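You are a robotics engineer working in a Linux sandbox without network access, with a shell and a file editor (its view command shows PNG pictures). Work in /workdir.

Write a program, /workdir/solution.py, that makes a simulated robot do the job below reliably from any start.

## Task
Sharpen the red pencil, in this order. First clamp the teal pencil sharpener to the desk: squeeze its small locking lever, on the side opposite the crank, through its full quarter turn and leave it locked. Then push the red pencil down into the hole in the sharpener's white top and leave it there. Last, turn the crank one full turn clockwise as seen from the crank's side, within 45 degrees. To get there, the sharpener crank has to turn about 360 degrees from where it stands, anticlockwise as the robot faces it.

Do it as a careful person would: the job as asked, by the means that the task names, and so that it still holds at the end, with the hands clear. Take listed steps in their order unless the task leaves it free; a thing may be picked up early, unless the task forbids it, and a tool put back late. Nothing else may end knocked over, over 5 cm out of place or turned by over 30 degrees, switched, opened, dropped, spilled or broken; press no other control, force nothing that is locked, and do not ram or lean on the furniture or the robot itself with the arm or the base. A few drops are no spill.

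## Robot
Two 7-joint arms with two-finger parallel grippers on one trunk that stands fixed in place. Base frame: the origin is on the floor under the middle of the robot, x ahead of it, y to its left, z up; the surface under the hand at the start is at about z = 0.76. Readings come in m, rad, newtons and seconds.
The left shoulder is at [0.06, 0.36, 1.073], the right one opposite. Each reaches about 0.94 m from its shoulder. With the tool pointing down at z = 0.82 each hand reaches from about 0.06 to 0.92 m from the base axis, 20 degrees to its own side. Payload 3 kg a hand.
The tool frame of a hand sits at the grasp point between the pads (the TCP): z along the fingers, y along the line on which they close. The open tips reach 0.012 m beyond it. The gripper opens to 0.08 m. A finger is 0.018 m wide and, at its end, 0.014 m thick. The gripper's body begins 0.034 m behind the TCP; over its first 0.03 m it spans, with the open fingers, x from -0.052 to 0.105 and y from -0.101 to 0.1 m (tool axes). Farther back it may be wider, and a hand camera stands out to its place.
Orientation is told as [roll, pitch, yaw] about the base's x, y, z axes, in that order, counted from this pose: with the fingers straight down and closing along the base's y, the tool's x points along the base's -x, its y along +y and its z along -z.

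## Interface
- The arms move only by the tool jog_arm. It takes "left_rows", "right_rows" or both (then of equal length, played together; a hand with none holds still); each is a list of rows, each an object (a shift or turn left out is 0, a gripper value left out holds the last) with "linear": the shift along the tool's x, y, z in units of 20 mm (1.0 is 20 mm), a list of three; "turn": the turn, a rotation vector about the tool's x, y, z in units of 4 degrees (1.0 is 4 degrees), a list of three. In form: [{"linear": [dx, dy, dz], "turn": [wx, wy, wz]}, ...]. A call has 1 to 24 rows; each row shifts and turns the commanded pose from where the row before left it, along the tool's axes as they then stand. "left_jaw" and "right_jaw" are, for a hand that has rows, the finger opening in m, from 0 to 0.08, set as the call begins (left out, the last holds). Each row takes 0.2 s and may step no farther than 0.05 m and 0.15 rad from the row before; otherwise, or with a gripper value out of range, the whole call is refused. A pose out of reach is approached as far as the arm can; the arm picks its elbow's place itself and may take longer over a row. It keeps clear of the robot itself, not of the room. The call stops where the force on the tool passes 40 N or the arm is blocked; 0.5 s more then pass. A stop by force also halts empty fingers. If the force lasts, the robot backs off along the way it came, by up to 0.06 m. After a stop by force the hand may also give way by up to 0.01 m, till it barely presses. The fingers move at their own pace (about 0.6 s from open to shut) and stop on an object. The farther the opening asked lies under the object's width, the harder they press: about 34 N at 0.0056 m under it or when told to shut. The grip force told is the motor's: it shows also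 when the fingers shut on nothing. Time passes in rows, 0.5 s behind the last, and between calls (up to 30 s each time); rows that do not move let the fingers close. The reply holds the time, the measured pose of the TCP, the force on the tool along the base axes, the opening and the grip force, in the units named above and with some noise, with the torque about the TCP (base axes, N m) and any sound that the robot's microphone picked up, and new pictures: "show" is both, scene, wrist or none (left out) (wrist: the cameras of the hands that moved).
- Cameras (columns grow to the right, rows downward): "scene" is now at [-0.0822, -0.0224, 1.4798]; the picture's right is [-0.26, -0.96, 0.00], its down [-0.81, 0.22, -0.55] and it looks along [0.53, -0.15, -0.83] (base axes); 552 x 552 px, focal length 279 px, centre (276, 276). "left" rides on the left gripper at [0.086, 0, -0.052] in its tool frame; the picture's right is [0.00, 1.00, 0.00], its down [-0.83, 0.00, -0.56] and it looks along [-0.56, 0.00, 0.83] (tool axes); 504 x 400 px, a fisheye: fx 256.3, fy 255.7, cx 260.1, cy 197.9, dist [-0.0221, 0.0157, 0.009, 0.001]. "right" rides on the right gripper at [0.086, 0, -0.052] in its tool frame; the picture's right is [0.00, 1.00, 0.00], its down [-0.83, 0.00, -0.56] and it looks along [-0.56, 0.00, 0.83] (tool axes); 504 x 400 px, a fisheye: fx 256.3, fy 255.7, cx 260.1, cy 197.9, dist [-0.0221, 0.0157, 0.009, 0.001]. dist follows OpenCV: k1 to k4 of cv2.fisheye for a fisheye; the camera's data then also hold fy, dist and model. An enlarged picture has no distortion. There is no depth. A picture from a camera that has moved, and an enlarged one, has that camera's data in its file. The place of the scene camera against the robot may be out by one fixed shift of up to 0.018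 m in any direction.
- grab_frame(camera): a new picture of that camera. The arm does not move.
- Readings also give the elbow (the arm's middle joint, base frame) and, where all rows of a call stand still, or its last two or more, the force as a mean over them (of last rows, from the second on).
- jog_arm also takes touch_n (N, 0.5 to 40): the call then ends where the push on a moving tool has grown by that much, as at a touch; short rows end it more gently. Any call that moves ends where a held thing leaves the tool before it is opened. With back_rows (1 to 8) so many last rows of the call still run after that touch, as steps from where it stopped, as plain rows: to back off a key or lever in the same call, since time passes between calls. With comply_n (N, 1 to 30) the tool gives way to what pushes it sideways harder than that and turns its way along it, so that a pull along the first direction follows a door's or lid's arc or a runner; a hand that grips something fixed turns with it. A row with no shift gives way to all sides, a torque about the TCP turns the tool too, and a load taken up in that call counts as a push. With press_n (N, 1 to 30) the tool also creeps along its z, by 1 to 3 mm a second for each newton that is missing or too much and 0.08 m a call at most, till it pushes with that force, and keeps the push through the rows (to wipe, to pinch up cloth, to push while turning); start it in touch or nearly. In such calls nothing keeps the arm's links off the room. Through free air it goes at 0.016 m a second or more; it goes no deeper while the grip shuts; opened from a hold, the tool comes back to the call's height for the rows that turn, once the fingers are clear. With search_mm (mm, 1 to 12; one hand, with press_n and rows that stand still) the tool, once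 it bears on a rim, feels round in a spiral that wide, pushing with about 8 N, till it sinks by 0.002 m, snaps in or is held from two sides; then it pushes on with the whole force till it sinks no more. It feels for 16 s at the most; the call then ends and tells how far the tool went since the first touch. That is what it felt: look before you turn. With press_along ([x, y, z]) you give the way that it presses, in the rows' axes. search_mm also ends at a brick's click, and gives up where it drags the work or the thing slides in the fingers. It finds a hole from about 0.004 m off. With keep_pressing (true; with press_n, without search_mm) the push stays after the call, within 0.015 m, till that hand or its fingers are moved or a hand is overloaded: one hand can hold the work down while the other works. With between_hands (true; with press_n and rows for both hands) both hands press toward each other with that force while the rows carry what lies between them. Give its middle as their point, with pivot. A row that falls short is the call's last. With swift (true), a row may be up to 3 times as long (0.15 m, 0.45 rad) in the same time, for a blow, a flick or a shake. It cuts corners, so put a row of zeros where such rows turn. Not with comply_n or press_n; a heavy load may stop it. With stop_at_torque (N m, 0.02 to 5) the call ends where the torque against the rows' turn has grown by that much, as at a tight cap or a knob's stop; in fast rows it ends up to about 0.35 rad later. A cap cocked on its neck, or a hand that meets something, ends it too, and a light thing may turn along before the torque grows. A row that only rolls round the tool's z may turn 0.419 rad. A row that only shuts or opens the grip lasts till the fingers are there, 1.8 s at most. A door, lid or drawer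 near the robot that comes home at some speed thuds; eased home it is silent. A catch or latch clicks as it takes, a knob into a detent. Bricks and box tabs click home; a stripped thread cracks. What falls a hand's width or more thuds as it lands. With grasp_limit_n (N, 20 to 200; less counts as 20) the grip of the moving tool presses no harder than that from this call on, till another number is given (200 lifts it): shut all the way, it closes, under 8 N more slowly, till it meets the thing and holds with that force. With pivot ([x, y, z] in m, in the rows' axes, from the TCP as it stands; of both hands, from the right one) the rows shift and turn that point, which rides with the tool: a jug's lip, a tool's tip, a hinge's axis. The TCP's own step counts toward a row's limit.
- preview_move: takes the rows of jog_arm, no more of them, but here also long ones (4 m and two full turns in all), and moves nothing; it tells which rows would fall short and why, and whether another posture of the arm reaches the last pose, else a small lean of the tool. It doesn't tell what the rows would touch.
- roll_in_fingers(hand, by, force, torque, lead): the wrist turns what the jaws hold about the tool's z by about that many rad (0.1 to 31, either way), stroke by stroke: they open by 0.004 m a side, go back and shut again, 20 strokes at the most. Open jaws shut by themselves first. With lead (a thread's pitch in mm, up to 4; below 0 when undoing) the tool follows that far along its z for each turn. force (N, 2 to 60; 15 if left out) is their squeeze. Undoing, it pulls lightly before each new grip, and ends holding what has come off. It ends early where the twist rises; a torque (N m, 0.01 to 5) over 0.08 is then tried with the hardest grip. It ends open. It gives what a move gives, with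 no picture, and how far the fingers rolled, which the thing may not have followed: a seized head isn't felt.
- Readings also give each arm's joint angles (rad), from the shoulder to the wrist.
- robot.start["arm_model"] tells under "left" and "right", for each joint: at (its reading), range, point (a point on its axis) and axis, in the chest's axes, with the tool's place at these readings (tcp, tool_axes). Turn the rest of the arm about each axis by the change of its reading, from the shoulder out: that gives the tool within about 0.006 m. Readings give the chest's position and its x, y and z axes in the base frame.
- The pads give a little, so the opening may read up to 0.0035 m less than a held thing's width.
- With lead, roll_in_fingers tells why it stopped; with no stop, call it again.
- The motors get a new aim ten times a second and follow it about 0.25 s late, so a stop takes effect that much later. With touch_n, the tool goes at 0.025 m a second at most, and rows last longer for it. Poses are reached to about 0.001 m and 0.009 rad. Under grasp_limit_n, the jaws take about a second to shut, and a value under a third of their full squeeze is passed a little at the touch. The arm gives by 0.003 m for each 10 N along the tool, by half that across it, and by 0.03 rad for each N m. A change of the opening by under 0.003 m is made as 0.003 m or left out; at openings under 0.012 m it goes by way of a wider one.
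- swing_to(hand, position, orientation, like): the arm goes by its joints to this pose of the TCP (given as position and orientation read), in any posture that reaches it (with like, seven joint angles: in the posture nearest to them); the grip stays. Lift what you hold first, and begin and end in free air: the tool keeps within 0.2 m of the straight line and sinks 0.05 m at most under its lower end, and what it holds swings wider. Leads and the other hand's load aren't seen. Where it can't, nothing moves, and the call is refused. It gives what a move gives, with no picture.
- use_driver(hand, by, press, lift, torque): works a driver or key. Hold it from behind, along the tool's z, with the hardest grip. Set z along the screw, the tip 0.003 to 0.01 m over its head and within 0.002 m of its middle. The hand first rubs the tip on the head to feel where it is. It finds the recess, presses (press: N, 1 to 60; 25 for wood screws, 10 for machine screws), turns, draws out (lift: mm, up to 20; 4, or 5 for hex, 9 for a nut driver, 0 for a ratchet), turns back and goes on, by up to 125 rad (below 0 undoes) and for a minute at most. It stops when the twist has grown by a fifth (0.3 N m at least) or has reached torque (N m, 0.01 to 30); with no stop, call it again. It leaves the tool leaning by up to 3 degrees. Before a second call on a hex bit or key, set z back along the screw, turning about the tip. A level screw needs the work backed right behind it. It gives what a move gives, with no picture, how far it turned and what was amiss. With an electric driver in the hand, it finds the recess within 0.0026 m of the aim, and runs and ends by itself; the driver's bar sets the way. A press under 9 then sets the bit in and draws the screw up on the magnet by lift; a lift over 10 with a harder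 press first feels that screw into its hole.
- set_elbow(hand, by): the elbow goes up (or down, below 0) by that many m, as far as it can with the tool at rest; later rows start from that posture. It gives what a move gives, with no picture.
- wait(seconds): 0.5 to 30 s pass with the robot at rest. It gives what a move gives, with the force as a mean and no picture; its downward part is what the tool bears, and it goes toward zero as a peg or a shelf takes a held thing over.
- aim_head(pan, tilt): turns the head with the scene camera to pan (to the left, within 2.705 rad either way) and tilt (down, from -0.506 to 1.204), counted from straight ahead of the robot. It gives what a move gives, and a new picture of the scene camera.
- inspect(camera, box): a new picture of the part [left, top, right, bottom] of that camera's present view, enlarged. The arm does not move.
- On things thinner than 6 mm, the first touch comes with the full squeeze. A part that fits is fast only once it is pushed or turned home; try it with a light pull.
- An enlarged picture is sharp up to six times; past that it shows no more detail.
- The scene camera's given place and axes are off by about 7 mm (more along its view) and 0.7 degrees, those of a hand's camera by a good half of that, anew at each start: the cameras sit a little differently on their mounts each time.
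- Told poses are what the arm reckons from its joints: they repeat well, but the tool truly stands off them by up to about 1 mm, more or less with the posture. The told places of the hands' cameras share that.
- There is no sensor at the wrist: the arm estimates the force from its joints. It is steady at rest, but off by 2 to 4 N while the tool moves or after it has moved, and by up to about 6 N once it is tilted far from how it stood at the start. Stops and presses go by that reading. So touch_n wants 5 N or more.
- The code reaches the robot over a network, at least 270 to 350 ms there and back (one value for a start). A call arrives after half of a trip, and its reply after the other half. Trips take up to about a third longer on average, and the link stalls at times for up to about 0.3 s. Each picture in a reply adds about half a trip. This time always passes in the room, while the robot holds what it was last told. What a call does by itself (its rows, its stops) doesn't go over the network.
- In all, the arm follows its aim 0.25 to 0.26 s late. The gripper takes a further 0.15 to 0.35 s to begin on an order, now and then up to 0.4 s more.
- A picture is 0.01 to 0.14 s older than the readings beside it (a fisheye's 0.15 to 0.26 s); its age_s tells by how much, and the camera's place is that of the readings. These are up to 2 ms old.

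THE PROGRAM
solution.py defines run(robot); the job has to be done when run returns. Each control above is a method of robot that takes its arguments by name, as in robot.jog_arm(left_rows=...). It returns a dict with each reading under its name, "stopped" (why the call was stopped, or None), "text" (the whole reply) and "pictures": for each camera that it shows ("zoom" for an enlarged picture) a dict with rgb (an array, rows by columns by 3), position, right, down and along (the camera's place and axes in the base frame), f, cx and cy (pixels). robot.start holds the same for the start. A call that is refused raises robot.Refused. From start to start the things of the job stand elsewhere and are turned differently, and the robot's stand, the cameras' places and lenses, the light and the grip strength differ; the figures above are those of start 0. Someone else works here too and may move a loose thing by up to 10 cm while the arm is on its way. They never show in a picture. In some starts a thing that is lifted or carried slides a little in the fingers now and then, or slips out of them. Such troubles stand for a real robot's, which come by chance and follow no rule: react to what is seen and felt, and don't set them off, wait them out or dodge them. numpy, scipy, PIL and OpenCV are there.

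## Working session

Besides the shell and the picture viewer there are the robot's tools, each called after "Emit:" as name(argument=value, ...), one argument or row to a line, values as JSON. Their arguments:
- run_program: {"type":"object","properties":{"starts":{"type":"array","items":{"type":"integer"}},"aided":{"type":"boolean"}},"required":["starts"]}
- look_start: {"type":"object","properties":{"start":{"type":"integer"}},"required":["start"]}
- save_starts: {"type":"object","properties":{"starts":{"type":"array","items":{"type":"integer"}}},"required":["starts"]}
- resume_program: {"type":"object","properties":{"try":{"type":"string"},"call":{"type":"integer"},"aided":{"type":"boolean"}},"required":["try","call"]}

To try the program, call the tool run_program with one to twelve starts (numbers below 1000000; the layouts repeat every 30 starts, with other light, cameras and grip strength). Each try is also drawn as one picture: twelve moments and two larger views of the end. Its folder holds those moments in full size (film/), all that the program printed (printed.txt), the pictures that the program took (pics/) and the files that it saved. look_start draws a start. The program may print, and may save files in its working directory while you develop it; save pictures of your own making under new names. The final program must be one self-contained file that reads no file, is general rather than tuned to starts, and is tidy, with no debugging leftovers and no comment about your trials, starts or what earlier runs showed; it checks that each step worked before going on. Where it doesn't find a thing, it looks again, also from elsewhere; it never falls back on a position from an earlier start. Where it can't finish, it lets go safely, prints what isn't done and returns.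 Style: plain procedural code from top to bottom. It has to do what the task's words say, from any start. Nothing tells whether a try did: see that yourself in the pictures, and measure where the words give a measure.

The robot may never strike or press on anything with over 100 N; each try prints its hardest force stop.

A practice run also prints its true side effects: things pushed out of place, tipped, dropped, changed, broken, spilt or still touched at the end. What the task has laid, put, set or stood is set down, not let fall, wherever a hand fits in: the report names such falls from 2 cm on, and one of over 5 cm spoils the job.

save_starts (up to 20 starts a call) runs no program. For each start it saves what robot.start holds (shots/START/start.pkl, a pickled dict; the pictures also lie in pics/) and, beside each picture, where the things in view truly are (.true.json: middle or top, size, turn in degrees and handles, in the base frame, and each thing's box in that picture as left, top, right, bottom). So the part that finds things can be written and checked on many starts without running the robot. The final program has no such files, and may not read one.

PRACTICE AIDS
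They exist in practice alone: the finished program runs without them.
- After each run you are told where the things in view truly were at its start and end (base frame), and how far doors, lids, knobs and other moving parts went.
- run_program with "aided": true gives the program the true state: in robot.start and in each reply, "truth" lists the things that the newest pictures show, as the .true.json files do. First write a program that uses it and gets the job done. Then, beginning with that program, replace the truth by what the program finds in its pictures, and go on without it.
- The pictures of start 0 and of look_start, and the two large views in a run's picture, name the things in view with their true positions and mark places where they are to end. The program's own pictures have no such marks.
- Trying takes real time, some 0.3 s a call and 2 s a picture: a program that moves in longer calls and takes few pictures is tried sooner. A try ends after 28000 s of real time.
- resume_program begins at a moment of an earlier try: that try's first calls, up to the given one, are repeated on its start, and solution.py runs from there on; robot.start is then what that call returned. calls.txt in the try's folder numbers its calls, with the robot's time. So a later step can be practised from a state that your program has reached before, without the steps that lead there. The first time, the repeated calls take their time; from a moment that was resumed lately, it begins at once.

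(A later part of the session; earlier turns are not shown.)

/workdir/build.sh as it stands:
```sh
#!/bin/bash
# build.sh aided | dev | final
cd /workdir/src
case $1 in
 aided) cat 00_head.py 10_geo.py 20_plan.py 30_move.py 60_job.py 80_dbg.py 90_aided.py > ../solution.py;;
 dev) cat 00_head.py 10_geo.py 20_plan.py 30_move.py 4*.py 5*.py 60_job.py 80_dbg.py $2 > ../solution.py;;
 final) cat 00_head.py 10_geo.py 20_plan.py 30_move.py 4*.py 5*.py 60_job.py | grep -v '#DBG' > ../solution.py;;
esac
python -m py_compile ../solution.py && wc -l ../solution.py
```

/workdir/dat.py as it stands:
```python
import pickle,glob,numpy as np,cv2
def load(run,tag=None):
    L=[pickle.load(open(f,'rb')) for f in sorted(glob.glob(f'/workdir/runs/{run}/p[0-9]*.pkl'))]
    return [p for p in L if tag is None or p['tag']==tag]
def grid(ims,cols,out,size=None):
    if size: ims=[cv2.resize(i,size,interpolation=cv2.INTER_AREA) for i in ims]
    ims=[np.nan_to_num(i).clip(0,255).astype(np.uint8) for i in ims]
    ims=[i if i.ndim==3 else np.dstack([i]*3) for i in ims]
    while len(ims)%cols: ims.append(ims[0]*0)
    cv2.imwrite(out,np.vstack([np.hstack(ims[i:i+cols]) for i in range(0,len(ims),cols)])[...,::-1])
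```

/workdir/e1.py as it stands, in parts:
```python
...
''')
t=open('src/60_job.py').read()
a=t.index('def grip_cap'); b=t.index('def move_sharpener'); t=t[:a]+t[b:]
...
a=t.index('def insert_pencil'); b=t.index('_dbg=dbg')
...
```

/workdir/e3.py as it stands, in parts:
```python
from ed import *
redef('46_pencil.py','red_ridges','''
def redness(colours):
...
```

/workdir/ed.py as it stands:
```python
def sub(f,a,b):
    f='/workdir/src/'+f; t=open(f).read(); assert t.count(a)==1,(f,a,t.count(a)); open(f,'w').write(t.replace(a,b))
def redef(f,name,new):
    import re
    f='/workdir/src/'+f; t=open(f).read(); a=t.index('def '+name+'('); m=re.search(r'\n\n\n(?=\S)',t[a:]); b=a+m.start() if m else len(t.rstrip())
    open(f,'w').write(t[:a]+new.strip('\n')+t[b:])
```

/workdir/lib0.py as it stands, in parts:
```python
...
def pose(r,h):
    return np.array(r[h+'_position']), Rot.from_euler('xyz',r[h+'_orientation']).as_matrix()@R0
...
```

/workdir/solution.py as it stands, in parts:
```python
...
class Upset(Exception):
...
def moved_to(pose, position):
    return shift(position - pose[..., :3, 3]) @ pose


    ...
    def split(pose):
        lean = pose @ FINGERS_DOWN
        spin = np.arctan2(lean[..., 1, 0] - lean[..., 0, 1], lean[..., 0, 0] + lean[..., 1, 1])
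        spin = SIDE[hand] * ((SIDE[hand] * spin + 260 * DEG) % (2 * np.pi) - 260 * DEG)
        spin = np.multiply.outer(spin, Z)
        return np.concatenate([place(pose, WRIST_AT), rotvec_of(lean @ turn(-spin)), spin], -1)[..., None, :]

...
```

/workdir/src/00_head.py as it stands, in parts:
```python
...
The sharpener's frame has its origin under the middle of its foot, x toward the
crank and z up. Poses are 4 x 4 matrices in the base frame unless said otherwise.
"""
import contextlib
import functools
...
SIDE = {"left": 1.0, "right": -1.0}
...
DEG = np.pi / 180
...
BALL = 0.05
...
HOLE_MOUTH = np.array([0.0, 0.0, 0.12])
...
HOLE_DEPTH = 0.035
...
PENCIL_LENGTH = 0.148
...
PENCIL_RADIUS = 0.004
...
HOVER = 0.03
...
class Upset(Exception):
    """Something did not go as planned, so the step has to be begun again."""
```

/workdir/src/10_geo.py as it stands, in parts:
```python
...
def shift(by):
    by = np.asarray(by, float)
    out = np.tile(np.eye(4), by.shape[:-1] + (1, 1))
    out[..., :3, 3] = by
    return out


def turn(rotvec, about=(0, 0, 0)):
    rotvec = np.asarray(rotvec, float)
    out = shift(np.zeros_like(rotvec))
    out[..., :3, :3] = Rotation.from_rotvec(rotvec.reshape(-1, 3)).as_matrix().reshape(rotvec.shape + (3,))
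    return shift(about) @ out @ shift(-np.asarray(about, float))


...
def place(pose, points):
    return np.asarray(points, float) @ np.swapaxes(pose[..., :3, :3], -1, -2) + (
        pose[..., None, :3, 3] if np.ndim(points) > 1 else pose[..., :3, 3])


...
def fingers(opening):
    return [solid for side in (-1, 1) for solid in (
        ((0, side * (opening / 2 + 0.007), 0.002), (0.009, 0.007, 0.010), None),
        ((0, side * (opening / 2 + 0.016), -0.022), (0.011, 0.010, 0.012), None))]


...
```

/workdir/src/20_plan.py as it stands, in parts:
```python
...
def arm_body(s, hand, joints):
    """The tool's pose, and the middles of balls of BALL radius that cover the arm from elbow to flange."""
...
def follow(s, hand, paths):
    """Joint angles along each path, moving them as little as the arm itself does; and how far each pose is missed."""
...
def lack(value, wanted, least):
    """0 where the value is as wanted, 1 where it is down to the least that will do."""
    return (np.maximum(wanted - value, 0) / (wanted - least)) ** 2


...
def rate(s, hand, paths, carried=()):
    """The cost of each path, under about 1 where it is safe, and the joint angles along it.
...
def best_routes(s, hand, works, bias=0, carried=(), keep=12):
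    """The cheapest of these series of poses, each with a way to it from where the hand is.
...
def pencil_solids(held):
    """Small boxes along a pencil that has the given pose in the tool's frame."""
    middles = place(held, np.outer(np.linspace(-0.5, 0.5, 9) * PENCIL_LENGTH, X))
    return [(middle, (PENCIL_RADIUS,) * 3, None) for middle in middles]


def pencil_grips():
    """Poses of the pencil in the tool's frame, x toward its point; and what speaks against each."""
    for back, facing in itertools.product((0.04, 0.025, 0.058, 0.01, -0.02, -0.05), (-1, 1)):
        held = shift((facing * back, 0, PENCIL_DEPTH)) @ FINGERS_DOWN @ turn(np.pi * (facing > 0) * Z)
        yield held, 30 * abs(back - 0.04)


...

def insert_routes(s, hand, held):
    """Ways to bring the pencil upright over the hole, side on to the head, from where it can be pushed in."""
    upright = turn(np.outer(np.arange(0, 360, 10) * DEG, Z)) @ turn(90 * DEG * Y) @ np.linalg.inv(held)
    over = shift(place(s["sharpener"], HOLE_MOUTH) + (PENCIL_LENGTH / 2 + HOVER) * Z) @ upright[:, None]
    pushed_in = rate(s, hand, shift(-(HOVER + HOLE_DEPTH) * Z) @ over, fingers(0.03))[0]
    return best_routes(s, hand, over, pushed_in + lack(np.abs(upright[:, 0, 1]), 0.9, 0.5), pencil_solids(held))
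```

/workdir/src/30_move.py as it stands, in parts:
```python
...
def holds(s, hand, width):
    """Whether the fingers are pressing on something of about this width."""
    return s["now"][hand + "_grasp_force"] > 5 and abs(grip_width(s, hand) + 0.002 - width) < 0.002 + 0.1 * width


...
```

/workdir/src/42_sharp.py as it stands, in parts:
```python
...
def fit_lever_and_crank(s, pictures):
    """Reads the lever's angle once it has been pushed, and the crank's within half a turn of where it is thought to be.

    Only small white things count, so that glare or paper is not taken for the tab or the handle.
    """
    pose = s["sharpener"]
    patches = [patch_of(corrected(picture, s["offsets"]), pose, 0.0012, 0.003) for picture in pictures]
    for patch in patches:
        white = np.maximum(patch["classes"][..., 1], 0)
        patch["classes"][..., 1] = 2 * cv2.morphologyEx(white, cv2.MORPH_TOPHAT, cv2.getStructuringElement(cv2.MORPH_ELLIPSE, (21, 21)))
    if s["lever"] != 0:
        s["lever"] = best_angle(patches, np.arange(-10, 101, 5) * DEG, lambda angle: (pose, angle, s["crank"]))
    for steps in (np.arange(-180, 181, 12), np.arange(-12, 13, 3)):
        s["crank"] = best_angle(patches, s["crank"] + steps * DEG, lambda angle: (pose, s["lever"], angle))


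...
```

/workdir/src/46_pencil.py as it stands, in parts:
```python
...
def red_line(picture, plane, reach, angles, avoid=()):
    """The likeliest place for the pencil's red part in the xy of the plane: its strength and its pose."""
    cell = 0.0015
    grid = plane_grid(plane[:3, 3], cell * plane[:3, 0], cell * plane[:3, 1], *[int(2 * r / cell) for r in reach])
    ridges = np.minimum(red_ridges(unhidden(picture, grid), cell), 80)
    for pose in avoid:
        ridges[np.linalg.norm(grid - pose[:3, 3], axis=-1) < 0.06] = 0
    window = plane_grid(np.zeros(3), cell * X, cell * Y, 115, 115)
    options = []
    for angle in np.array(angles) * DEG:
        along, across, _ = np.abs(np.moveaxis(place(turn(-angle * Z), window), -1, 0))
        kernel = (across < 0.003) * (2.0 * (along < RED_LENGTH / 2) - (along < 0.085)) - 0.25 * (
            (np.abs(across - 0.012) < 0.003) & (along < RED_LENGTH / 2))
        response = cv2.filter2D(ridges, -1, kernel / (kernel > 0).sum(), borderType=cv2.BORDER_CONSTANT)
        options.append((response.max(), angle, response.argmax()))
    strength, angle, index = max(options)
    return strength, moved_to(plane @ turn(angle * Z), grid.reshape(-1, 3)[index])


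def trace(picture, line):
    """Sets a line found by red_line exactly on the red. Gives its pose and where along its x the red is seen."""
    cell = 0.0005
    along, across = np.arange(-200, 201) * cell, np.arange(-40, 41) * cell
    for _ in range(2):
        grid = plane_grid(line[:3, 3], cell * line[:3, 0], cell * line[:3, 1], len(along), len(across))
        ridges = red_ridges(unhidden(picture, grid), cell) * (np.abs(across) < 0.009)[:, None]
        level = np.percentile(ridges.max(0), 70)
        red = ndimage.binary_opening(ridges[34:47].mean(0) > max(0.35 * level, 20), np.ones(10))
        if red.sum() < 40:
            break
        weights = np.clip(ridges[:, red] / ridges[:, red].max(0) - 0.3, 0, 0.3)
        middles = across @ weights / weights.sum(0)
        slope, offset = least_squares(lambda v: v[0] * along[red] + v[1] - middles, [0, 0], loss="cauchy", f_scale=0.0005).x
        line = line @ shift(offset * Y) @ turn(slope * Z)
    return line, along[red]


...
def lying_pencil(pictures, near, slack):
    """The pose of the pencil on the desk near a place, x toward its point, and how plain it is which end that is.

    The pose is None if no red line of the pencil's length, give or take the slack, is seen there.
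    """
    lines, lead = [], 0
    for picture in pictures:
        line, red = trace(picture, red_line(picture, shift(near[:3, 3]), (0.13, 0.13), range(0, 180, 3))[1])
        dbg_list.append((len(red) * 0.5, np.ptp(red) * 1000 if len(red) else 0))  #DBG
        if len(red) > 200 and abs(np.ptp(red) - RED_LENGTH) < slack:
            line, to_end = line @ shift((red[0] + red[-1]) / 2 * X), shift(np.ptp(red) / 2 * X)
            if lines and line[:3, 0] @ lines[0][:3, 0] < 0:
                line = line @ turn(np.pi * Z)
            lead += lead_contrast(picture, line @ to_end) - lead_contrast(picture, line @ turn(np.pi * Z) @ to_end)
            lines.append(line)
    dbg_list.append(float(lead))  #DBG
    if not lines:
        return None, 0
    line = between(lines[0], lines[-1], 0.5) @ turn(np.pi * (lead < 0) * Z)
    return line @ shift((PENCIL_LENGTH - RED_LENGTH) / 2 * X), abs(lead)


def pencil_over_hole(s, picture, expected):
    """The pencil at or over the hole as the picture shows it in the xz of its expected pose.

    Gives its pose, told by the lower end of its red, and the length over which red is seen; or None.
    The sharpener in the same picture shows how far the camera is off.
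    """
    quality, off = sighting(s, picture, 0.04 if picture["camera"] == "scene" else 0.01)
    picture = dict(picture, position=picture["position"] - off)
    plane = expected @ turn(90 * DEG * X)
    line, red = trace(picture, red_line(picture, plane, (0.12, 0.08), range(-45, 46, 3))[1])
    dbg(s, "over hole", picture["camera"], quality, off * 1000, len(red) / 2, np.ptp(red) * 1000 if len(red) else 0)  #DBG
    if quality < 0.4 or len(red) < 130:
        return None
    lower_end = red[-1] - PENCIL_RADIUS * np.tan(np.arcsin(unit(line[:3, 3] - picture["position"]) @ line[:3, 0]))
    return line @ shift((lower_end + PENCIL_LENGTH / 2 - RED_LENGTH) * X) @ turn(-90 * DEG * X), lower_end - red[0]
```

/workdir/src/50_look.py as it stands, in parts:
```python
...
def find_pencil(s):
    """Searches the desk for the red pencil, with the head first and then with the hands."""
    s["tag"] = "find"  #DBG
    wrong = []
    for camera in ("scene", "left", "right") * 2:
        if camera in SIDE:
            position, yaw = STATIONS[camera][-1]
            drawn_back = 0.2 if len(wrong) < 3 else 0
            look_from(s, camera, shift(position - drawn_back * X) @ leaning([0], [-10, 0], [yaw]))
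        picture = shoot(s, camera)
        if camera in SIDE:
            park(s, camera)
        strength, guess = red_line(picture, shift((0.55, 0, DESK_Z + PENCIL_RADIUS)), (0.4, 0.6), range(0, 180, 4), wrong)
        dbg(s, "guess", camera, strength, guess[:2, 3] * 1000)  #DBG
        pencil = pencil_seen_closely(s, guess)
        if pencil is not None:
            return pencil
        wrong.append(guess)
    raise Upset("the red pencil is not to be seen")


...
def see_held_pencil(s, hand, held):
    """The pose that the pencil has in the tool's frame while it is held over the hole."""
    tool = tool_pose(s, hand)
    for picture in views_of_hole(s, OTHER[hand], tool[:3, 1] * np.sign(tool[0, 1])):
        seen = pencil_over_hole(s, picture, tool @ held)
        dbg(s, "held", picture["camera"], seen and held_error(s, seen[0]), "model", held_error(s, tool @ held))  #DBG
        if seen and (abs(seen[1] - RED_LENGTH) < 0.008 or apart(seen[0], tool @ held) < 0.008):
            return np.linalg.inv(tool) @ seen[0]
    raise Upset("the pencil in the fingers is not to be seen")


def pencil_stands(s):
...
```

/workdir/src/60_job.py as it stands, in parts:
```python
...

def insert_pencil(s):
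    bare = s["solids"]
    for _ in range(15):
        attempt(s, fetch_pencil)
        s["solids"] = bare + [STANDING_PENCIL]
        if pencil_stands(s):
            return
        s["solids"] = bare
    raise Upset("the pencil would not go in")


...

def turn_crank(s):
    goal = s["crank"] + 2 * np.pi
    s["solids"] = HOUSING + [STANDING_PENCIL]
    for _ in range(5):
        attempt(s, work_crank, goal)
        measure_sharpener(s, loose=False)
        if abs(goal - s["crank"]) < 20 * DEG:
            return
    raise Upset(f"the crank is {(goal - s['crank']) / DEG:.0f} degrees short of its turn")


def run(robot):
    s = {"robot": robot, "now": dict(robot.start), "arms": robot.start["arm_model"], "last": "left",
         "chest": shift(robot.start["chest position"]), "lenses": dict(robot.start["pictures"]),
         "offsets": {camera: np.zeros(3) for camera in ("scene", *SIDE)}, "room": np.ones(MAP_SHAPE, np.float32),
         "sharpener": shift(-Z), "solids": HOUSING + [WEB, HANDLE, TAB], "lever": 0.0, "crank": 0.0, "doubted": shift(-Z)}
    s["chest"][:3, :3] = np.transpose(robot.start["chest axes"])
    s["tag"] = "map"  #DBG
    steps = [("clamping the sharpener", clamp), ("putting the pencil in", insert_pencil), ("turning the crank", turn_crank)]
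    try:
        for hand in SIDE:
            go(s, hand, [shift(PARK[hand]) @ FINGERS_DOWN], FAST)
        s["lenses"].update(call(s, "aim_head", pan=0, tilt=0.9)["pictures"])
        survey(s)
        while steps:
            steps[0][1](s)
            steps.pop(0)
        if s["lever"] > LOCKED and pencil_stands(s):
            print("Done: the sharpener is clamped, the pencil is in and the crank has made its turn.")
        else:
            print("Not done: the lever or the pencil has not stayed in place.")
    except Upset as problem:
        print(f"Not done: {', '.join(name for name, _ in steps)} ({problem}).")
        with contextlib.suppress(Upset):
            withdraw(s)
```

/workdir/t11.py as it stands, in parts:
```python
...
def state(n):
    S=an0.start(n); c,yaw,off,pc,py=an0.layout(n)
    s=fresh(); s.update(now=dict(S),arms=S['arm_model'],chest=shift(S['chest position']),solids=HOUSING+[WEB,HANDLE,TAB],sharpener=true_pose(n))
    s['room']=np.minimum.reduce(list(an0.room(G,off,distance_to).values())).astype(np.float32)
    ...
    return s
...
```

```bash
cd /workdir && python -c "
from dat import *
L=load('034_start208','hole')
print([(p['camera'],round(p['time'])) for p in L])
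grid([p['rgb'] for p in L[:12]],4,'/tmp/a.png',(400,400))
"; cut -c1-220 runs/034_start208/dbg.txt | grep -v stroke | sed -n '151,260p' | grep -E "insert|held|over hole|SETBACK|pick|stands|in "
```

```text
[('scene', 266), ('scene', 290), ('left', 294), ('left', 301), ('scene', 347), ('scene', 364), ('left', 367), ('left', 374), ('scene', 414), ('scene', 438), ('left', 441), ('left', 448), ('scene', 493), ('scene', 516), ('left', 520), ('left', 528), ('scene', 574), ('scene', 592), ('left', 595), ('left', 602), ('scene', 647), ('scene', 649), ('scene', 666), ('scene', 824)]
524 over hole left 0.82424366 [-0.38 -0.18 -0.4 ] 79.5 79
524 stands [ 0.37  1.34 47.92] 0.07783 []
532 over hole left 0.85298985 [-0.31  0.53 -0.76] 25 70.5
547 pick left -0.04 0.3235 lim0.3 | 0 
547 pick right -0.04 3.574 lim0.8 j32.7 | 0.06578 
547 pick left 0.04 0.3536 lim0.4 | 0 
547 pick right 0.04 0.3971 lim0.4 | 0.8081 
565 picked 0.0064
567 insert 0.03688  z[-0.97  0.26 -0.  ] yaw-120
574 over hole scene 0.4632484 [-1.85 -9.16 -2.56] 12 11.5
574 held scene None model [635.58  43.04 983.07   0.22]
584 stopped left stopped in row 4 (left hand): the held thing left the tool; the commanded pose is now the measured one [-2.0, 0.4, 2.3]
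584 SETBACK the pencil in the fingers is not to be seen
592 over hole scene 0.835535 [-2.16 -9.15 -2.89] 57.5 57
598 over hole left 0.80280393 [-0.19 -0.25 -0.04] 80.5 80
598 stands [22.47 38.58 46.16] 0.07859 []
605 over hole left 0.84881413 [-0.07  0.49 -0.57] 25 71
619 pick left -0.04 0.3517 lim0.3 | 0 
619 pick right -0.04 3.576 lim0.9 j32.7 | 0.06578 
619 pick left 0.04 0.3575 lim0.4 | 0 
619 pick right 0.04 0.4391 lim0.4 | 0.8081 
636 picked 0.0064
638 insert 0.07009  z[ 0.97 -0.26 -0.  ] yaw60
647 over hole scene 0.826095 [-2.22 -9.2  -2.95] 99.5 133.5
647 held scene [635.07  42.07 988.38   0.43] model [635.97  43.62 983.3    0.01]
649 over hole scene 0.82838315 [-2.17 -9.19 -2.91] 100 134
649 held scene [635.42  43.24 964.23   0.33] model [635.42  43.24 964.08   0.17]
654 stopped left stopped in row 14 (left hand): the force on the tool changed by as much as was asked; the commanded pose now lies on the row's line, as far along as the tool got [-1.4, 1.2, -1.2]
654 in 0.03442 [-1.4, 1.2, -1.2] []
656 in 0.03492 [-2.5, 1.4, 11.9] []
666 over hole scene 0.8076598 [-2.23 -9.19 -2.96] 119 118.5
666 stands [-0.02  0.26 -2.08] 0.1153 []
824 over hole scene 0.81020623 [-2.14 -9.06 -2.87] 110 109.5
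824 stands [ 0.01 -0.24 -2.55] 0.1063 []
```

View /tmp/a.png

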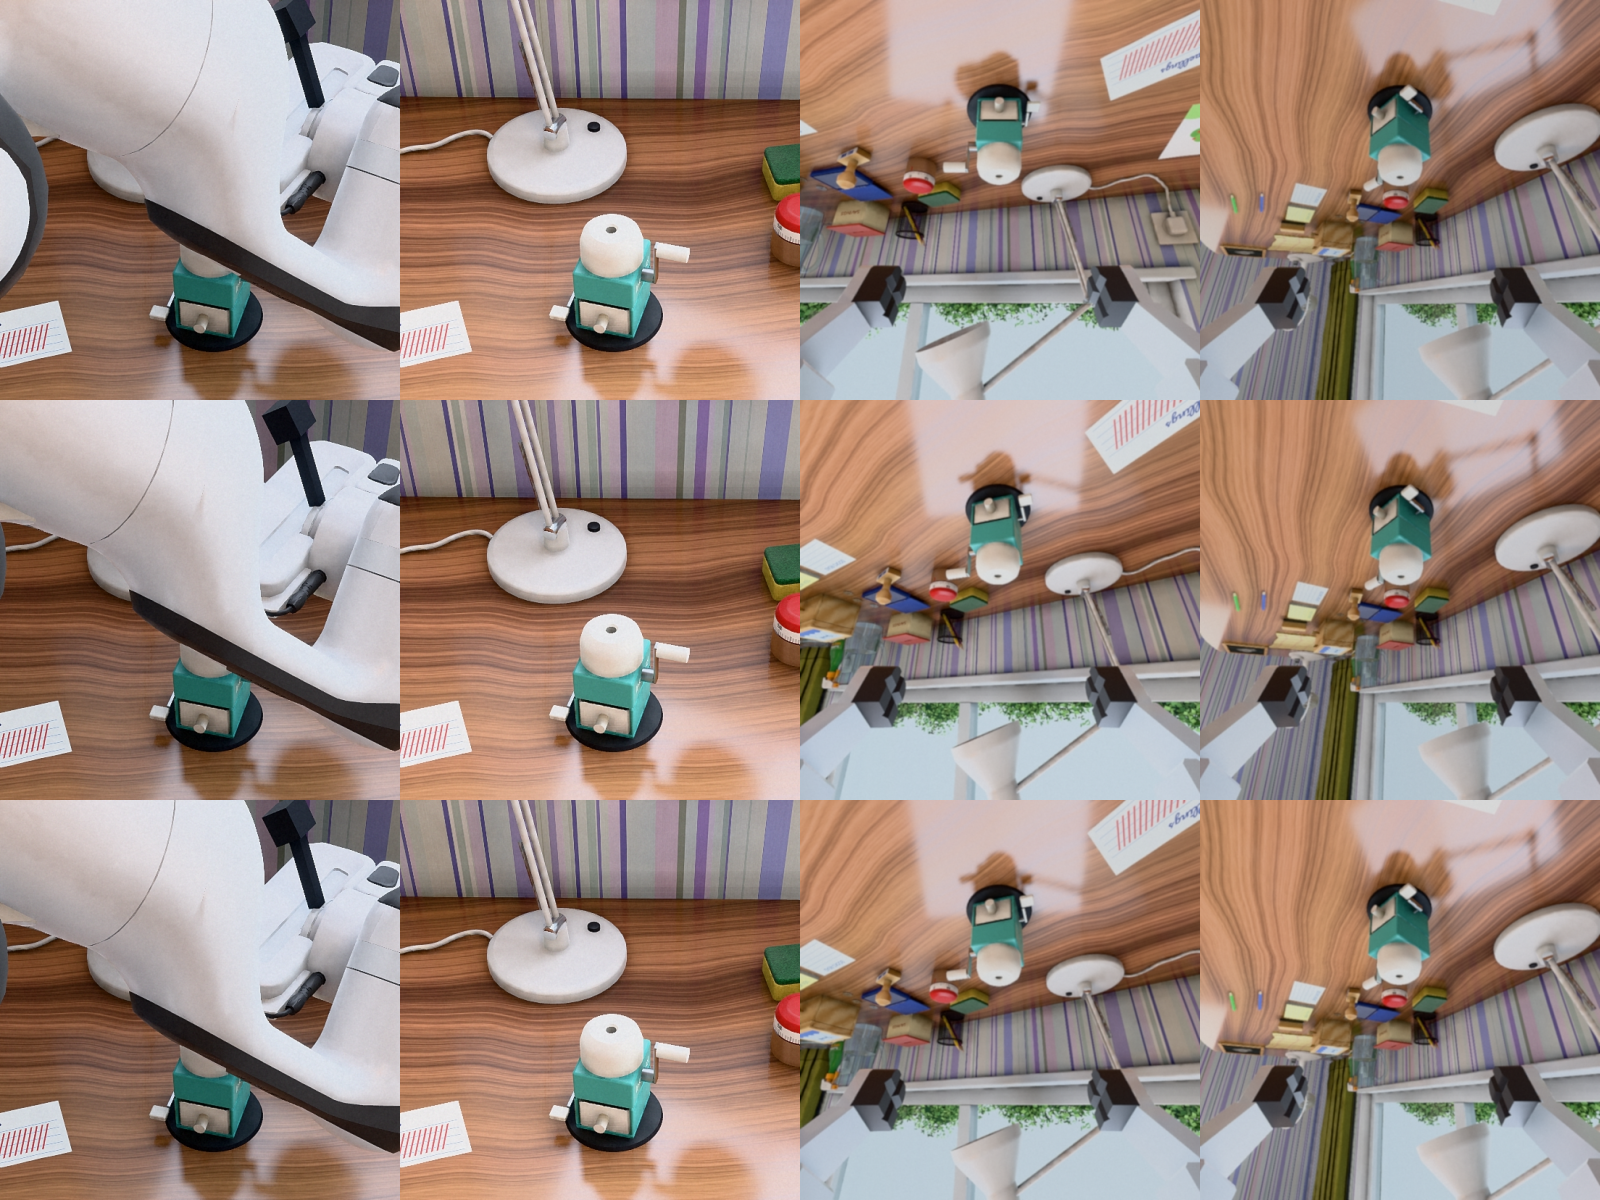

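```bash
cd /workdir && cp -r src src_old3 && cat ed.py && python - <<'E'
from ed import *
redef('src/20_plan.py','insert_routes','''def insert_routes(s, hand, held):
    """Ways to bring the pencil upright over the hole, side on to the head and in its sight, and to push it in from there."""
    mouth = place(s["sharpener"], HOLE_MOUTH)
    upright = turn(np.outer(np.arange(0, 360, 10) * DEG, Z)) @ turn(90 * DEG * Y) @ np.linalg.inv(held)
    over = shift(mouth + (PENCIL_LENGTH / 2 + HOVER) * Z) @ upright[:, None]
    pushed_in = rate(s, hand, shift(-(HOVER + HOLE_DEPTH) * Z) @ over, fingers(0.03))[0]
    balls = arm_body(s, hand, follow(s, hand, over)[0])[1]
    sight = np.linspace(s["lenses"]["scene"]["position"], mouth + PENCIL_LENGTH / 2 * Z, 60)[:, None]
    hidden = lack(np.linalg.norm(balls - sight, axis=-1).min(axis=(1, 2)) - BALL, 0.06, 0.01)
    unseen = sum(upright[:, :3, 2] @ way > 0.9 for way in s["unseen"])
    s["gap"] = np.linalg.norm(balls - sight, axis=-1).min(axis=(1, 2)) - BALL  #DBG
    return best_routes(s, hand, over, pushed_in + lack(np.abs(upright[:, 0, 1]), 0.9, 0.5) + hidden + unseen, pencil_solids(held))
''')
sub('src/50_look.py','''            return np.linalg.inv(tool) @ seen[0]
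    raise Upset("the pencil in the fingers is not to be seen")''','''            return np.linalg.inv(tool) @ seen[0]
    if holds(s, hand, 2 * PENCIL_RADIUS):
        s["unseen"].append(tool[:3, 2])
    raise Upset("the pencil in the fingers is not to be seen")''')
sub('src/60_job.py','''"lever": 0.0, "crank": 0.0, "doubted": shift(-Z)}''','''"lever": 0.0, "crank": 0.0,
         "doubted": shift(-Z), "unseen": []}''')
E
cat > t24.py <<'E'
from t11 import *
from dat import load
head=load('034_start208','hole')[0]['position']
def old(s, hand, held):
    upright = turn(np.outer(np.arange(0, 360, 10) * DEG, Z)) @ turn(90 * DEG * Y) @ np.linalg.inv(held)
    over = shift(place(s["sharpener"], HOLE_MOUTH) + (PENCIL_LENGTH / 2 + HOVER) * Z) @ upright[:, None]
    pushed_in = rate(s, hand, shift(-(HOVER + HOLE_DEPTH) * Z) @ over, fingers(0.03))[0]
    return best_routes(s, hand, over, pushed_in + lack(np.abs(upright[:, 0, 1]), 0.9, 0.5), pencil_solids(held))
def one(n):
    s=state(n); s['lenses']={'scene':{'position':head}}; s['unseen']=[]
    out=f"{n} {s['sharpener'][:2,3]}"
    mouth = place(s["sharpener"], HOLE_MOUTH)
    sight = np.linspace(head, mouth + PENCIL_LENGTH / 2 * Z, 60)[:, None]
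    for hand in SIDE:
        for held,_ in list(pencil_grips())[:2]:
            out+=' |'
            for f in (old,insert_routes):
                c,r,j=f(s,hand,held); b=arm_body(s,hand,j[0,-1])[1]
                g=np.linalg.norm(b-sight,axis=-1).min()-BALL
                out+=f" {c[0]:.1f}/{np.degrees(np.arctan2(r[0,-1,1,2],r[0,-1,0,2])):.0f}/{g*100:.0f}"
    print(out,flush=True)
if __name__=='__main__':
    print(head)
    with mp.Pool(2) as p: p.map(one,range(30),1)
E
OMP_NUM_THREADS=1 python t24.py | sort -n
```

```text
def sub(f,a,b):
    f='/workdir/src/'+f; t=open(f).read(); assert t.count(a)==1,(f,a,t.count(a)); open(f,'w').write(t.replace(a,b))
def redef(f,name,new):
    import re
    f='/workdir/src/'+f; t=open(f).read(); a=t.index('def '+name+'('); m=re.search(r'\n\n\n(?=\S)',t[a:]); b=a+m.start() if m else len(t.rstrip())
    open(f,'w').write(t[:a]+new.strip('\n')+t[b:])
0 [ 0.62 -0.07] | 0.0/-90/13 0.0/-90/13 | 0.0/-90/13 0.0/-90/13 | 0.0/-80/-2 0.0/-80/-2 | 0.0/80/13 0.0/80/13
[-0.07 -0.    1.49]
1 [ 0.64 -0.13] | 0.1/-90/13 0.1/-90/13 | 0.0/-70/11 0.0/-70/11 | 0.0/90/14 0.0/90/14 | 0.0/70/13 0.0/70/13
2 [0.64 0.09] | 0.0/-110/14 0.0/-110/14 | 0.1/-60/12 0.1/-60/12 | 0.1/90/13 0.1/90/13 | 0.0/70/11 0.0/70/11
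3 [ 0.66 -0.01] | 0.0/-110/14 0.0/-110/14 | 0.0/-100/14 0.0/-100/14 | 0.0/90/14 0.0/90/14 | 0.0/80/13 0.0/80/13
4 [0.6  0.15] | 0.0/-110/14 0.0/-110/14 | 0.0/-110/14 0.0/-110/14 | 0.0/90/13 0.0/90/13 | 2.1/70/10 2.1/70/10
5 [0.61 0.01] | 0.0/-110/14 0.0/-110/14 | 0.0/-110/14 0.0/-110/14 | 0.1/90/14 0.1/90/14 | 0.0/80/13 0.0/80/13
6 [0.68 0.06] | 0.0/-110/14 0.0/-110/14 | 0.0/-110/14 0.0/-110/14 | 0.1/90/14 0.1/90/14 | 0.0/80/13 0.0/80/13
7 [0.59 0.06] | 0.0/-110/14 0.0/-110/14 | 0.0/-110/14 0.0/-110/14 | 0.0/90/13 0.0/90/13 | 0.0/90/13 0.0/90/13
8 [ 0.62 -0.04] | 0.0/-90/14 0.0/-90/14 | 0.0/-80/13 0.0/-80/13 | 0.0/-70/-4 0.0/-70/-4 | 0.1/70/12 0.1/70/12
9 [0.64 0.04] | 0.0/-110/14 0.0/-110/14 | 0.0/-110/14 0.0/-110/14 | 0.1/90/14 0.1/90/14 | 0.1/70/11 0.1/70/11
10 [0.68 0.08] | 0.0/-110/14 0.0/-110/14 | 0.0/-110/14 0.0/-110/14 | 0.1/90/13 0.1/90/13 | 0.4/60/9 0.4/60/9
11 [ 0.62 -0.02] | 0.0/-90/14 0.0/-90/14 | 0.0/-90/14 0.0/-90/14 | 0.1/100/14 0.1/100/14 | 0.1/110/14 0.1/110/14
12 [0.59 0.09] | 0.0/-110/14 0.0/-110/14 | 0.0/-110/14 0.0/-110/14 | 0.0/100/14 0.0/100/14 | 0.0/100/14 0.0/100/14
13 [ 0.6  -0.02] | 0.0/-110/14 0.0/-110/14 | 0.0/-110/14 0.0/-110/14 | 0.0/90/14 0.0/90/14 | 0.0/90/14 0.0/90/14
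14 [0.62 0.02] | 0.0/-110/14 0.0/-110/14 | 0.0/-110/14 0.0/-110/14 | 0.1/90/14 0.1/90/14 | 0.0/70/12 0.0/70/12
15 [0.61 0.13] | 0.0/-110/14 0.0/-110/14 | 0.0/-110/14 0.0/-110/14 | 0.0/90/13 0.0/90/13 | 0.0/90/13 0.0/90/13
16 [ 0.6  -0.01] | 0.0/-110/14 0.0/-110/14 | 0.0/-110/14 0.0/-110/14 | 0.0/90/14 0.0/90/14 | 0.0/90/14 0.0/90/14
17 [0.61 0.05] | 0.0/-110/14 0.0/-110/14 | 0.0/-110/14 0.0/-110/14 | 0.0/90/13 0.0/90/13 | 0.0/90/13 0.0/90/13
18 [ 0.64 -0.01] | 0.0/-110/14 0.0/-110/14 | 0.0/-110/14 0.0/-110/14 | 0.1/-60/-4 0.1/-60/-4 | 0.0/70/12 0.0/70/12
19 [0.64 0.16] | 0.0/-110/14 0.0/-110/14 | 0.0/-110/14 0.0/-110/14 | 0.1/90/13 0.1/90/13 | 0.0/80/12 0.0/80/12
20 [ 0.66 -0.01] | 0.0/-110/14 0.0/-110/14 | 0.0/-110/14 0.0/-110/14 | 0.0/90/14 0.0/90/14 | 0.0/80/13 0.0/80/13
21 [0.64 0.11] | 0.0/-110/14 0.0/-110/14 | 0.0/-110/14 0.0/-110/14 | 0.2/90/13 0.2/90/13 | 0.0/80/12 0.0/80/12
22 [ 0.6  -0.06] | 0.0/-110/14 0.0/-110/14 | 0.0/-110/14 0.0/-110/14 | 0.0/90/14 0.0/90/14 | 0.0/90/14 0.0/90/14
23 [0.63 0.07] | 0.0/-110/14 0.0/-110/14 | 0.0/-110/14 0.0/-110/14 | 0.1/90/13 0.1/90/13 | 0.1/90/13 0.1/90/13
24 [0.64 0.  ] | 0.0/-110/14 0.0/-110/14 | 0.0/-110/14 0.0/-110/14 | 0.1/-60/-4 0.1/-60/-4 | 0.0/80/13 0.0/80/13
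25 [0.68 0.01] | 0.0/-110/14 0.0/-110/14 | 0.0/-110/14 0.0/-110/14 | 0.1/90/14 0.1/90/14 | 0.0/70/12 0.0/70/12
26 [0.63 0.04] | 0.0/-110/14 0.0/-110/14 | 0.0/-100/14 0.0/-100/14 | 0.1/90/14 0.1/90/14 | 0.0/70/12 0.0/70/12
27 [ 0.65 -0.01] | 0.0/-110/14 0.0/-110/14 | 0.0/-110/14 0.0/-110/14 | 0.0/90/14 0.0/90/14 | 0.0/90/14 0.0/90/14
28 [0.64 0.04] | 0.0/-110/14 0.0/-110/14 | 0.0/-110/14 0.0/-110/14 | 0.1/90/14 0.1/90/14 | 1.3/100/14 1.3/100/14
29 [0.65 0.04] | 0.0/-110/14 0.0/-110/14 | 0.0/-110/14 0.0/-110/14 | 0.2/90/14 0.2/90/14 | 0.1/80/13 0.1/80/13Traceback (most recent call last):
  File "<stdin>", line 2, in <module>
  File "/workdir/ed.py", line 5, in redef
    f='/workdir/src/'+f; t=open(f).read(); a=t.index('def '+name+'('); m=re.search(r'\n\n\n(?=\S)',t[a:]); b=a+m.start() if m else len(t.rstrip())
                           ~~~~^^^
FileNotFoundError: [Errno 2] No such file or directory: '/workdir/src/src/20_plan.py'
```

```bash
cd /workdir && python - <<'E'
from ed import *
redef('20_plan.py','insert_routes','''def insert_routes(s, hand, held):
    """Ways to bring the pencil upright over the hole, side on to the head and in its sight, and to push it in from there."""
    mouth = place(s["sharpener"], HOLE_MOUTH)
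    upright = turn(np.outer(np.arange(0, 360, 10) * DEG, Z)) @ turn(90 * DEG * Y) @ np.linalg.inv(held)
    over = shift(mouth + (PENCIL_LENGTH / 2 + HOVER) * Z) @ upright[:, None]
    pushed_in = rate(s, hand, shift(-(HOVER + HOLE_DEPTH) * Z) @ over, fingers(0.03))[0]
    balls = arm_body(s, hand, follow(s, hand, over)[0])[1]
    sight = np.linspace(s["lenses"]["scene"]["position"], mouth + PENCIL_LENGTH / 2 * Z, 60)[:, None]
    hidden = lack(np.linalg.norm(balls - sight, axis=-1).min(axis=(1, 2)) - BALL, 0.06, 0.01)
    unseen = sum(upright[:, :3, 2] @ way > 0.9 for way in s["unseen"])
    return best_routes(s, hand, over, pushed_in + lack(np.abs(upright[:, 0, 1]), 0.9, 0.5) + hidden + unseen, pencil_solids(held))
''')
sub('50_look.py','''            return np.linalg.inv(tool) @ seen[0]
    raise Upset("the pencil in the fingers is not to be seen")''','''            return np.linalg.inv(tool) @ seen[0]
    if holds(s, hand, 2 * PENCIL_RADIUS):
        s["unseen"].append(tool[:3, 2])
    raise Upset("the pencil in the fingers is not to be seen")''')
sub('60_job.py','''"lever": 0.0, "crank": 0.0, "doubted": shift(-Z)}''','''"lever": 0.0, "crank": 0.0,
         "doubted": shift(-Z), "unseen": []}''')
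E
OMP_NUM_THREADS=1 python t24.py | sort -n
```

```text
0 [ 0.62 -0.07] | 0.0/-90/13 0.0/-90/13 | 0.0/-90/13 0.0/-90/13 | 0.0/-80/-2 0.1/100/14 | 0.0/80/13 0.0/80/13
[-0.07 -0.    1.49]
1 [ 0.64 -0.13] | 0.1/-90/13 0.1/-90/13 | 0.0/-70/11 0.0/-70/11 | 0.0/90/14 0.0/90/14 | 0.0/70/13 0.0/70/13
2 [0.64 0.09] | 0.0/-110/14 0.0/-110/14 | 0.1/-60/12 0.1/-60/12 | 0.1/90/13 0.1/90/13 | 0.0/70/11 0.0/70/11
3 [ 0.66 -0.01] | 0.0/-110/14 0.0/-110/14 | 0.0/-100/14 0.0/-100/14 | 0.0/90/14 0.0/90/14 | 0.0/80/13 0.0/80/13
4 [0.6  0.15] | 0.0/-110/14 0.0/-110/14 | 0.0/-110/14 0.0/-110/14 | 0.0/90/13 0.0/90/13 | 2.1/70/10 2.1/70/10
5 [0.61 0.01] | 0.0/-110/14 0.0/-110/14 | 0.0/-110/14 0.0/-110/14 | 0.1/90/14 0.1/90/14 | 0.0/80/13 0.0/80/13
6 [0.68 0.06] | 0.0/-110/14 0.0/-110/14 | 0.0/-110/14 0.0/-110/14 | 0.1/90/14 0.1/90/14 | 0.0/80/13 0.0/80/13
7 [0.59 0.06] | 0.0/-110/14 0.0/-110/14 | 0.0/-110/14 0.0/-110/14 | 0.0/90/13 0.0/90/13 | 0.0/90/13 0.0/90/13
8 [ 0.62 -0.04] | 0.0/-90/14 0.0/-90/14 | 0.0/-80/13 0.0/-80/13 | 0.0/-70/-4 0.1/100/14 | 0.1/70/12 0.1/70/12
9 [0.64 0.04] | 0.0/-110/14 0.0/-110/14 | 0.0/-110/14 0.0/-110/14 | 0.1/90/14 0.1/90/14 | 0.1/70/11 0.1/70/11
10 [0.68 0.08] | 0.0/-110/14 0.0/-110/14 | 0.0/-110/14 0.0/-110/14 | 0.1/90/13 0.1/90/13 | 0.4/60/9 0.4/60/9
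11 [ 0.62 -0.02] | 0.0/-90/14 0.0/-90/14 | 0.0/-90/14 0.0/-90/14 | 0.1/100/14 0.1/100/14 | 0.1/110/14 0.1/110/14
12 [0.59 0.09] | 0.0/-110/14 0.0/-110/14 | 0.0/-110/14 0.0/-110/14 | 0.0/100/14 0.0/100/14 | 0.0/100/14 0.0/100/14
13 [ 0.6  -0.02] | 0.0/-110/14 0.0/-110/14 | 0.0/-110/14 0.0/-110/14 | 0.0/90/14 0.0/90/14 | 0.0/90/14 0.0/90/14
14 [0.62 0.02] | 0.0/-110/14 0.0/-110/14 | 0.0/-110/14 0.0/-110/14 | 0.1/90/14 0.1/90/14 | 0.0/70/12 0.0/70/12
15 [0.61 0.13] | 0.0/-110/14 0.0/-110/14 | 0.0/-110/14 0.0/-110/14 | 0.0/90/13 0.0/90/13 | 0.0/90/13 0.0/90/13
16 [ 0.6  -0.01] | 0.0/-110/14 0.0/-110/14 | 0.0/-110/14 0.0/-110/14 | 0.0/90/14 0.0/90/14 | 0.0/90/14 0.0/90/14
17 [0.61 0.05] | 0.0/-110/14 0.0/-110/14 | 0.0/-110/14 0.0/-110/14 | 0.0/90/13 0.0/90/13 | 0.0/90/13 0.0/90/13
18 [ 0.64 -0.01] | 0.0/-110/14 0.0/-110/14 | 0.0/-110/14 0.0/-110/14 | 0.1/-60/-4 0.1/90/14 | 0.0/70/12 0.0/70/12
19 [0.64 0.16] | 0.0/-110/14 0.0/-110/14 | 0.0/-110/14 0.0/-110/14 | 0.1/90/13 0.1/90/13 | 0.0/80/12 0.0/80/12
20 [ 0.66 -0.01] | 0.0/-110/14 0.0/-110/14 | 0.0/-110/14 0.0/-110/14 | 0.0/90/14 0.0/90/14 | 0.0/80/13 0.0/80/13
21 [0.64 0.11] | 0.0/-110/14 0.0/-110/14 | 0.0/-110/14 0.0/-110/14 | 0.2/90/13 0.2/90/13 | 0.0/80/12 0.0/80/12
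22 [ 0.6  -0.06] | 0.0/-110/14 0.0/-110/14 | 0.0/-110/14 0.0/-110/14 | 0.0/90/14 0.0/90/14 | 0.0/90/14 0.0/90/14
23 [0.63 0.07] | 0.0/-110/14 0.0/-110/14 | 0.0/-110/14 0.0/-110/14 | 0.1/90/13 0.1/90/13 | 0.1/90/13 0.1/90/13
24 [0.64 0.  ] | 0.0/-110/14 0.0/-110/14 | 0.0/-110/14 0.0/-110/14 | 0.1/-60/-4 0.2/90/14 | 0.0/80/13 0.0/80/13
25 [0.68 0.01] | 0.0/-110/14 0.0/-110/14 | 0.0/-110/14 0.0/-110/14 | 0.1/90/14 0.1/90/14 | 0.0/70/12 0.0/70/12
26 [0.63 0.04] | 0.0/-110/14 0.0/-110/14 | 0.0/-100/14 0.0/-100/14 | 0.1/90/14 0.1/90/14 | 0.0/70/12 0.0/70/12
27 [ 0.65 -0.01] | 0.0/-110/14 0.0/-110/14 | 0.0/-110/14 0.0/-110/14 | 0.0/90/14 0.0/90/14 | 0.0/90/14 0.0/90/14
28 [0.64 0.04] | 0.0/-110/14 0.0/-110/14 | 0.0/-110/14 0.0/-110/14 | 0.1/90/14 0.1/90/14 | 1.3/100/14 1.3/100/14
29 [0.65 0.04] | 0.0/-110/14 0.0/-110/14 | 0.0/-110/14 0.0/-110/14 | 0.2/90/14 0.2/90/14 | 0.1/80/13 0.1/80/13
```

```bash
cd /workdir && python - <<'E'
from ed import *
sub('00_head.py','''crank and z up. Poses are 4 x 4 matrices in the base frame unless said otherwise.
"""''','''crank and z up. Poses are 4 x 4 matrices in the base frame unless said otherwise.
The dict s holds the robot, its newest readings and what has been seen of the desk.
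"""''')
sub('60_job.py','''def insert_pencil(s):
''','''def insert_pencil(s):
    """Fetches the pencil, again if it is dropped or missed, till it is seen to stand in the hole."""
''')
sub('60_job.py','''def turn_crank(s):
''','''def turn_crank(s):
    """Works the crank till it is seen to have made one turn, clockwise from its own side."""
''')
sub('60_job.py','''

def run(robot):
''','''

# ---------------------------------------------------------------- the job

def run(robot):
''')
E
./build.sh final && cat > chk.py <<'E'
import ast,re,builtins
t=open('solution.py').read(); m=ast.parse(t)
top=set()
for n in m.body:
    if isinstance(n,(ast.FunctionDef,ast.ClassDef)): top.add(n.name)
    elif isinstance(n,ast.Assign): top|={x.id for tg in n.targets for x in ast.walk(tg) if isinstance(x,ast.Name)}
    elif isinstance(n,(ast.Import,ast.ImportFrom)): top|={(a.asname or a.name) for a in n.names}
loads={x.id for x in ast.walk(m) if isinstance(x,ast.Name) and isinstance(x.ctx,ast.Load)}
print('unused top',top-loads)
for f in m.body:
    if isinstance(f,ast.FunctionDef):
        st={x.id for x in ast.walk(f) if isinstance(x,ast.Name) and isinstance(x.ctx,ast.Store)}|{x.arg for x in ast.walk(f) if isinstance(x,ast.arg)}|{x.name for x in ast.walk(f) if isinstance(x,(ast.FunctionDef,ast.ExceptHandler))}
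        ld={x.id for x in ast.walk(f) if isinstance(x,ast.Name) and isinstance(x.ctx,ast.Load)}
        if st-ld-{'_',f.name,None}: print(f.name,'unused',st-ld-{'_',f.name,None})
        if ld-st-top-set(dir(builtins)): print(f.name,'UNDEFINED',ld-st-top-set(dir(builtins)))
        if (st-{f.name})&top: print(f.name,'shadows',(st-{f.name})&top)
print(sorted(set(re.findall(r's\["([a-z ]+)"\]',t))))
print([ (i+1,l) for i,l in enumerate(t.split('\n')) if re.search(r'dbg|DBG|truth|open\(|pickle|tag',l)])
print('long',[(i+1,len(l)) for i,l in enumerate(t.split('\n')) if len(l)>130])
E
python chk.py
```

```text
1328 ../solution.py
unused top {'run'}
trace shadows {'level'}
find_pencil unused {'strength'}
['arms', 'chest', 'crank', 'doubted', 'f', 'last', 'lenses', 'lever', 'now', 'offsets', 'pencil place', 'position', 'rgb', 'robot', 'room', 'sharpener', 'solids', 'unseen']
[]
long [(759, 136)]
```

```bash
cd /workdir && sed -n 759p solution.py && python - <<'E'
from ed import *
sub('46_pencil.py','level = np.percentile(ridges.max(0), 70)','typical = np.percentile(ridges.max(0), 70)')
sub('46_pencil.py','max(0.35 * level, 20)','max(0.35 * typical, 20)')
sub('46_pencil.py','''    """The likeliest place for the pencil's red part in the xy of the plane: its strength and its pose."""''','''    """The likeliest pose for the pencil's red part in the xy of the plane."""''')
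sub('46_pencil.py','''    strength, angle, index = max(options)
    return strength, moved_to(''','''    _, angle, index = max(options)
    return moved_to(''')
sub('46_pencil.py','range(0, 180, 3))[1])','range(0, 180, 3)))')
sub('46_pencil.py','range(-45, 46, 3))[1])','range(-45, 46, 3)))')
sub('50_look.py','strength, guess = red_line','guess = red_line')
sub('50_look.py','camera, strength, guess','camera, guess')
sub('42_sharp.py','''    for patch in patches:
        white = np.maximum(patch["classes"][..., 1], 0)
        patch["classes"][..., 1] = 2 * cv2.morphologyEx(white, cv2.MORPH_TOPHAT, cv2.getStructuringElement(cv2.MORPH_ELLIPSE, (21, 21)))''','''    disc = cv2.getStructuringElement(cv2.MORPH_ELLIPSE, (21, 21))
    for patch in patches:
        patch["classes"][..., 1] = 2 * cv2.morphologyEx(np.maximum(patch["classes"][..., 1], 0), cv2.MORPH_TOPHAT, disc)''')
E
grep -n "red_line" src/*.py; ./build.sh final && python chk.py; ./build.sh dev
```

```text
        patch["classes"][..., 1] = 2 * cv2.morphologyEx(white, cv2.MORPH_TOPHAT, cv2.getStructuringElement(cv2.MORPH_ELLIPSE, (21, 21)))
src/46_pencil.py:14:def red_line(picture, plane, reach, angles, avoid=()):
src/46_pencil.py:34:    """Sets a line found by red_line exactly on the red. Gives its pose and where along its x the red is seen."""
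src/46_pencil.py:66:        line, red = trace(picture, red_line(picture, shift(near[:3, 3]), (0.13, 0.13), range(0, 180, 3)))
src/46_pencil.py:90:    line, red = trace(picture, red_line(picture, plane, (0.12, 0.08), range(-45, 46, 3)))
src/50_look.py:96:        guess = red_line(picture, shift((0.55, 0, DESK_Z + PENCIL_RADIUS)), (0.4, 0.6), range(0, 180, 4), wrong)
1328 ../solution.py
unused top {'run'}
['arms', 'chest', 'crank', 'doubted', 'f', 'last', 'lenses', 'lever', 'now', 'offsets', 'pencil place', 'position', 'rgb', 'robot', 'room', 'sharpener', 'solids', 'unseen']
[]
long []
1427 ../solution.py
```

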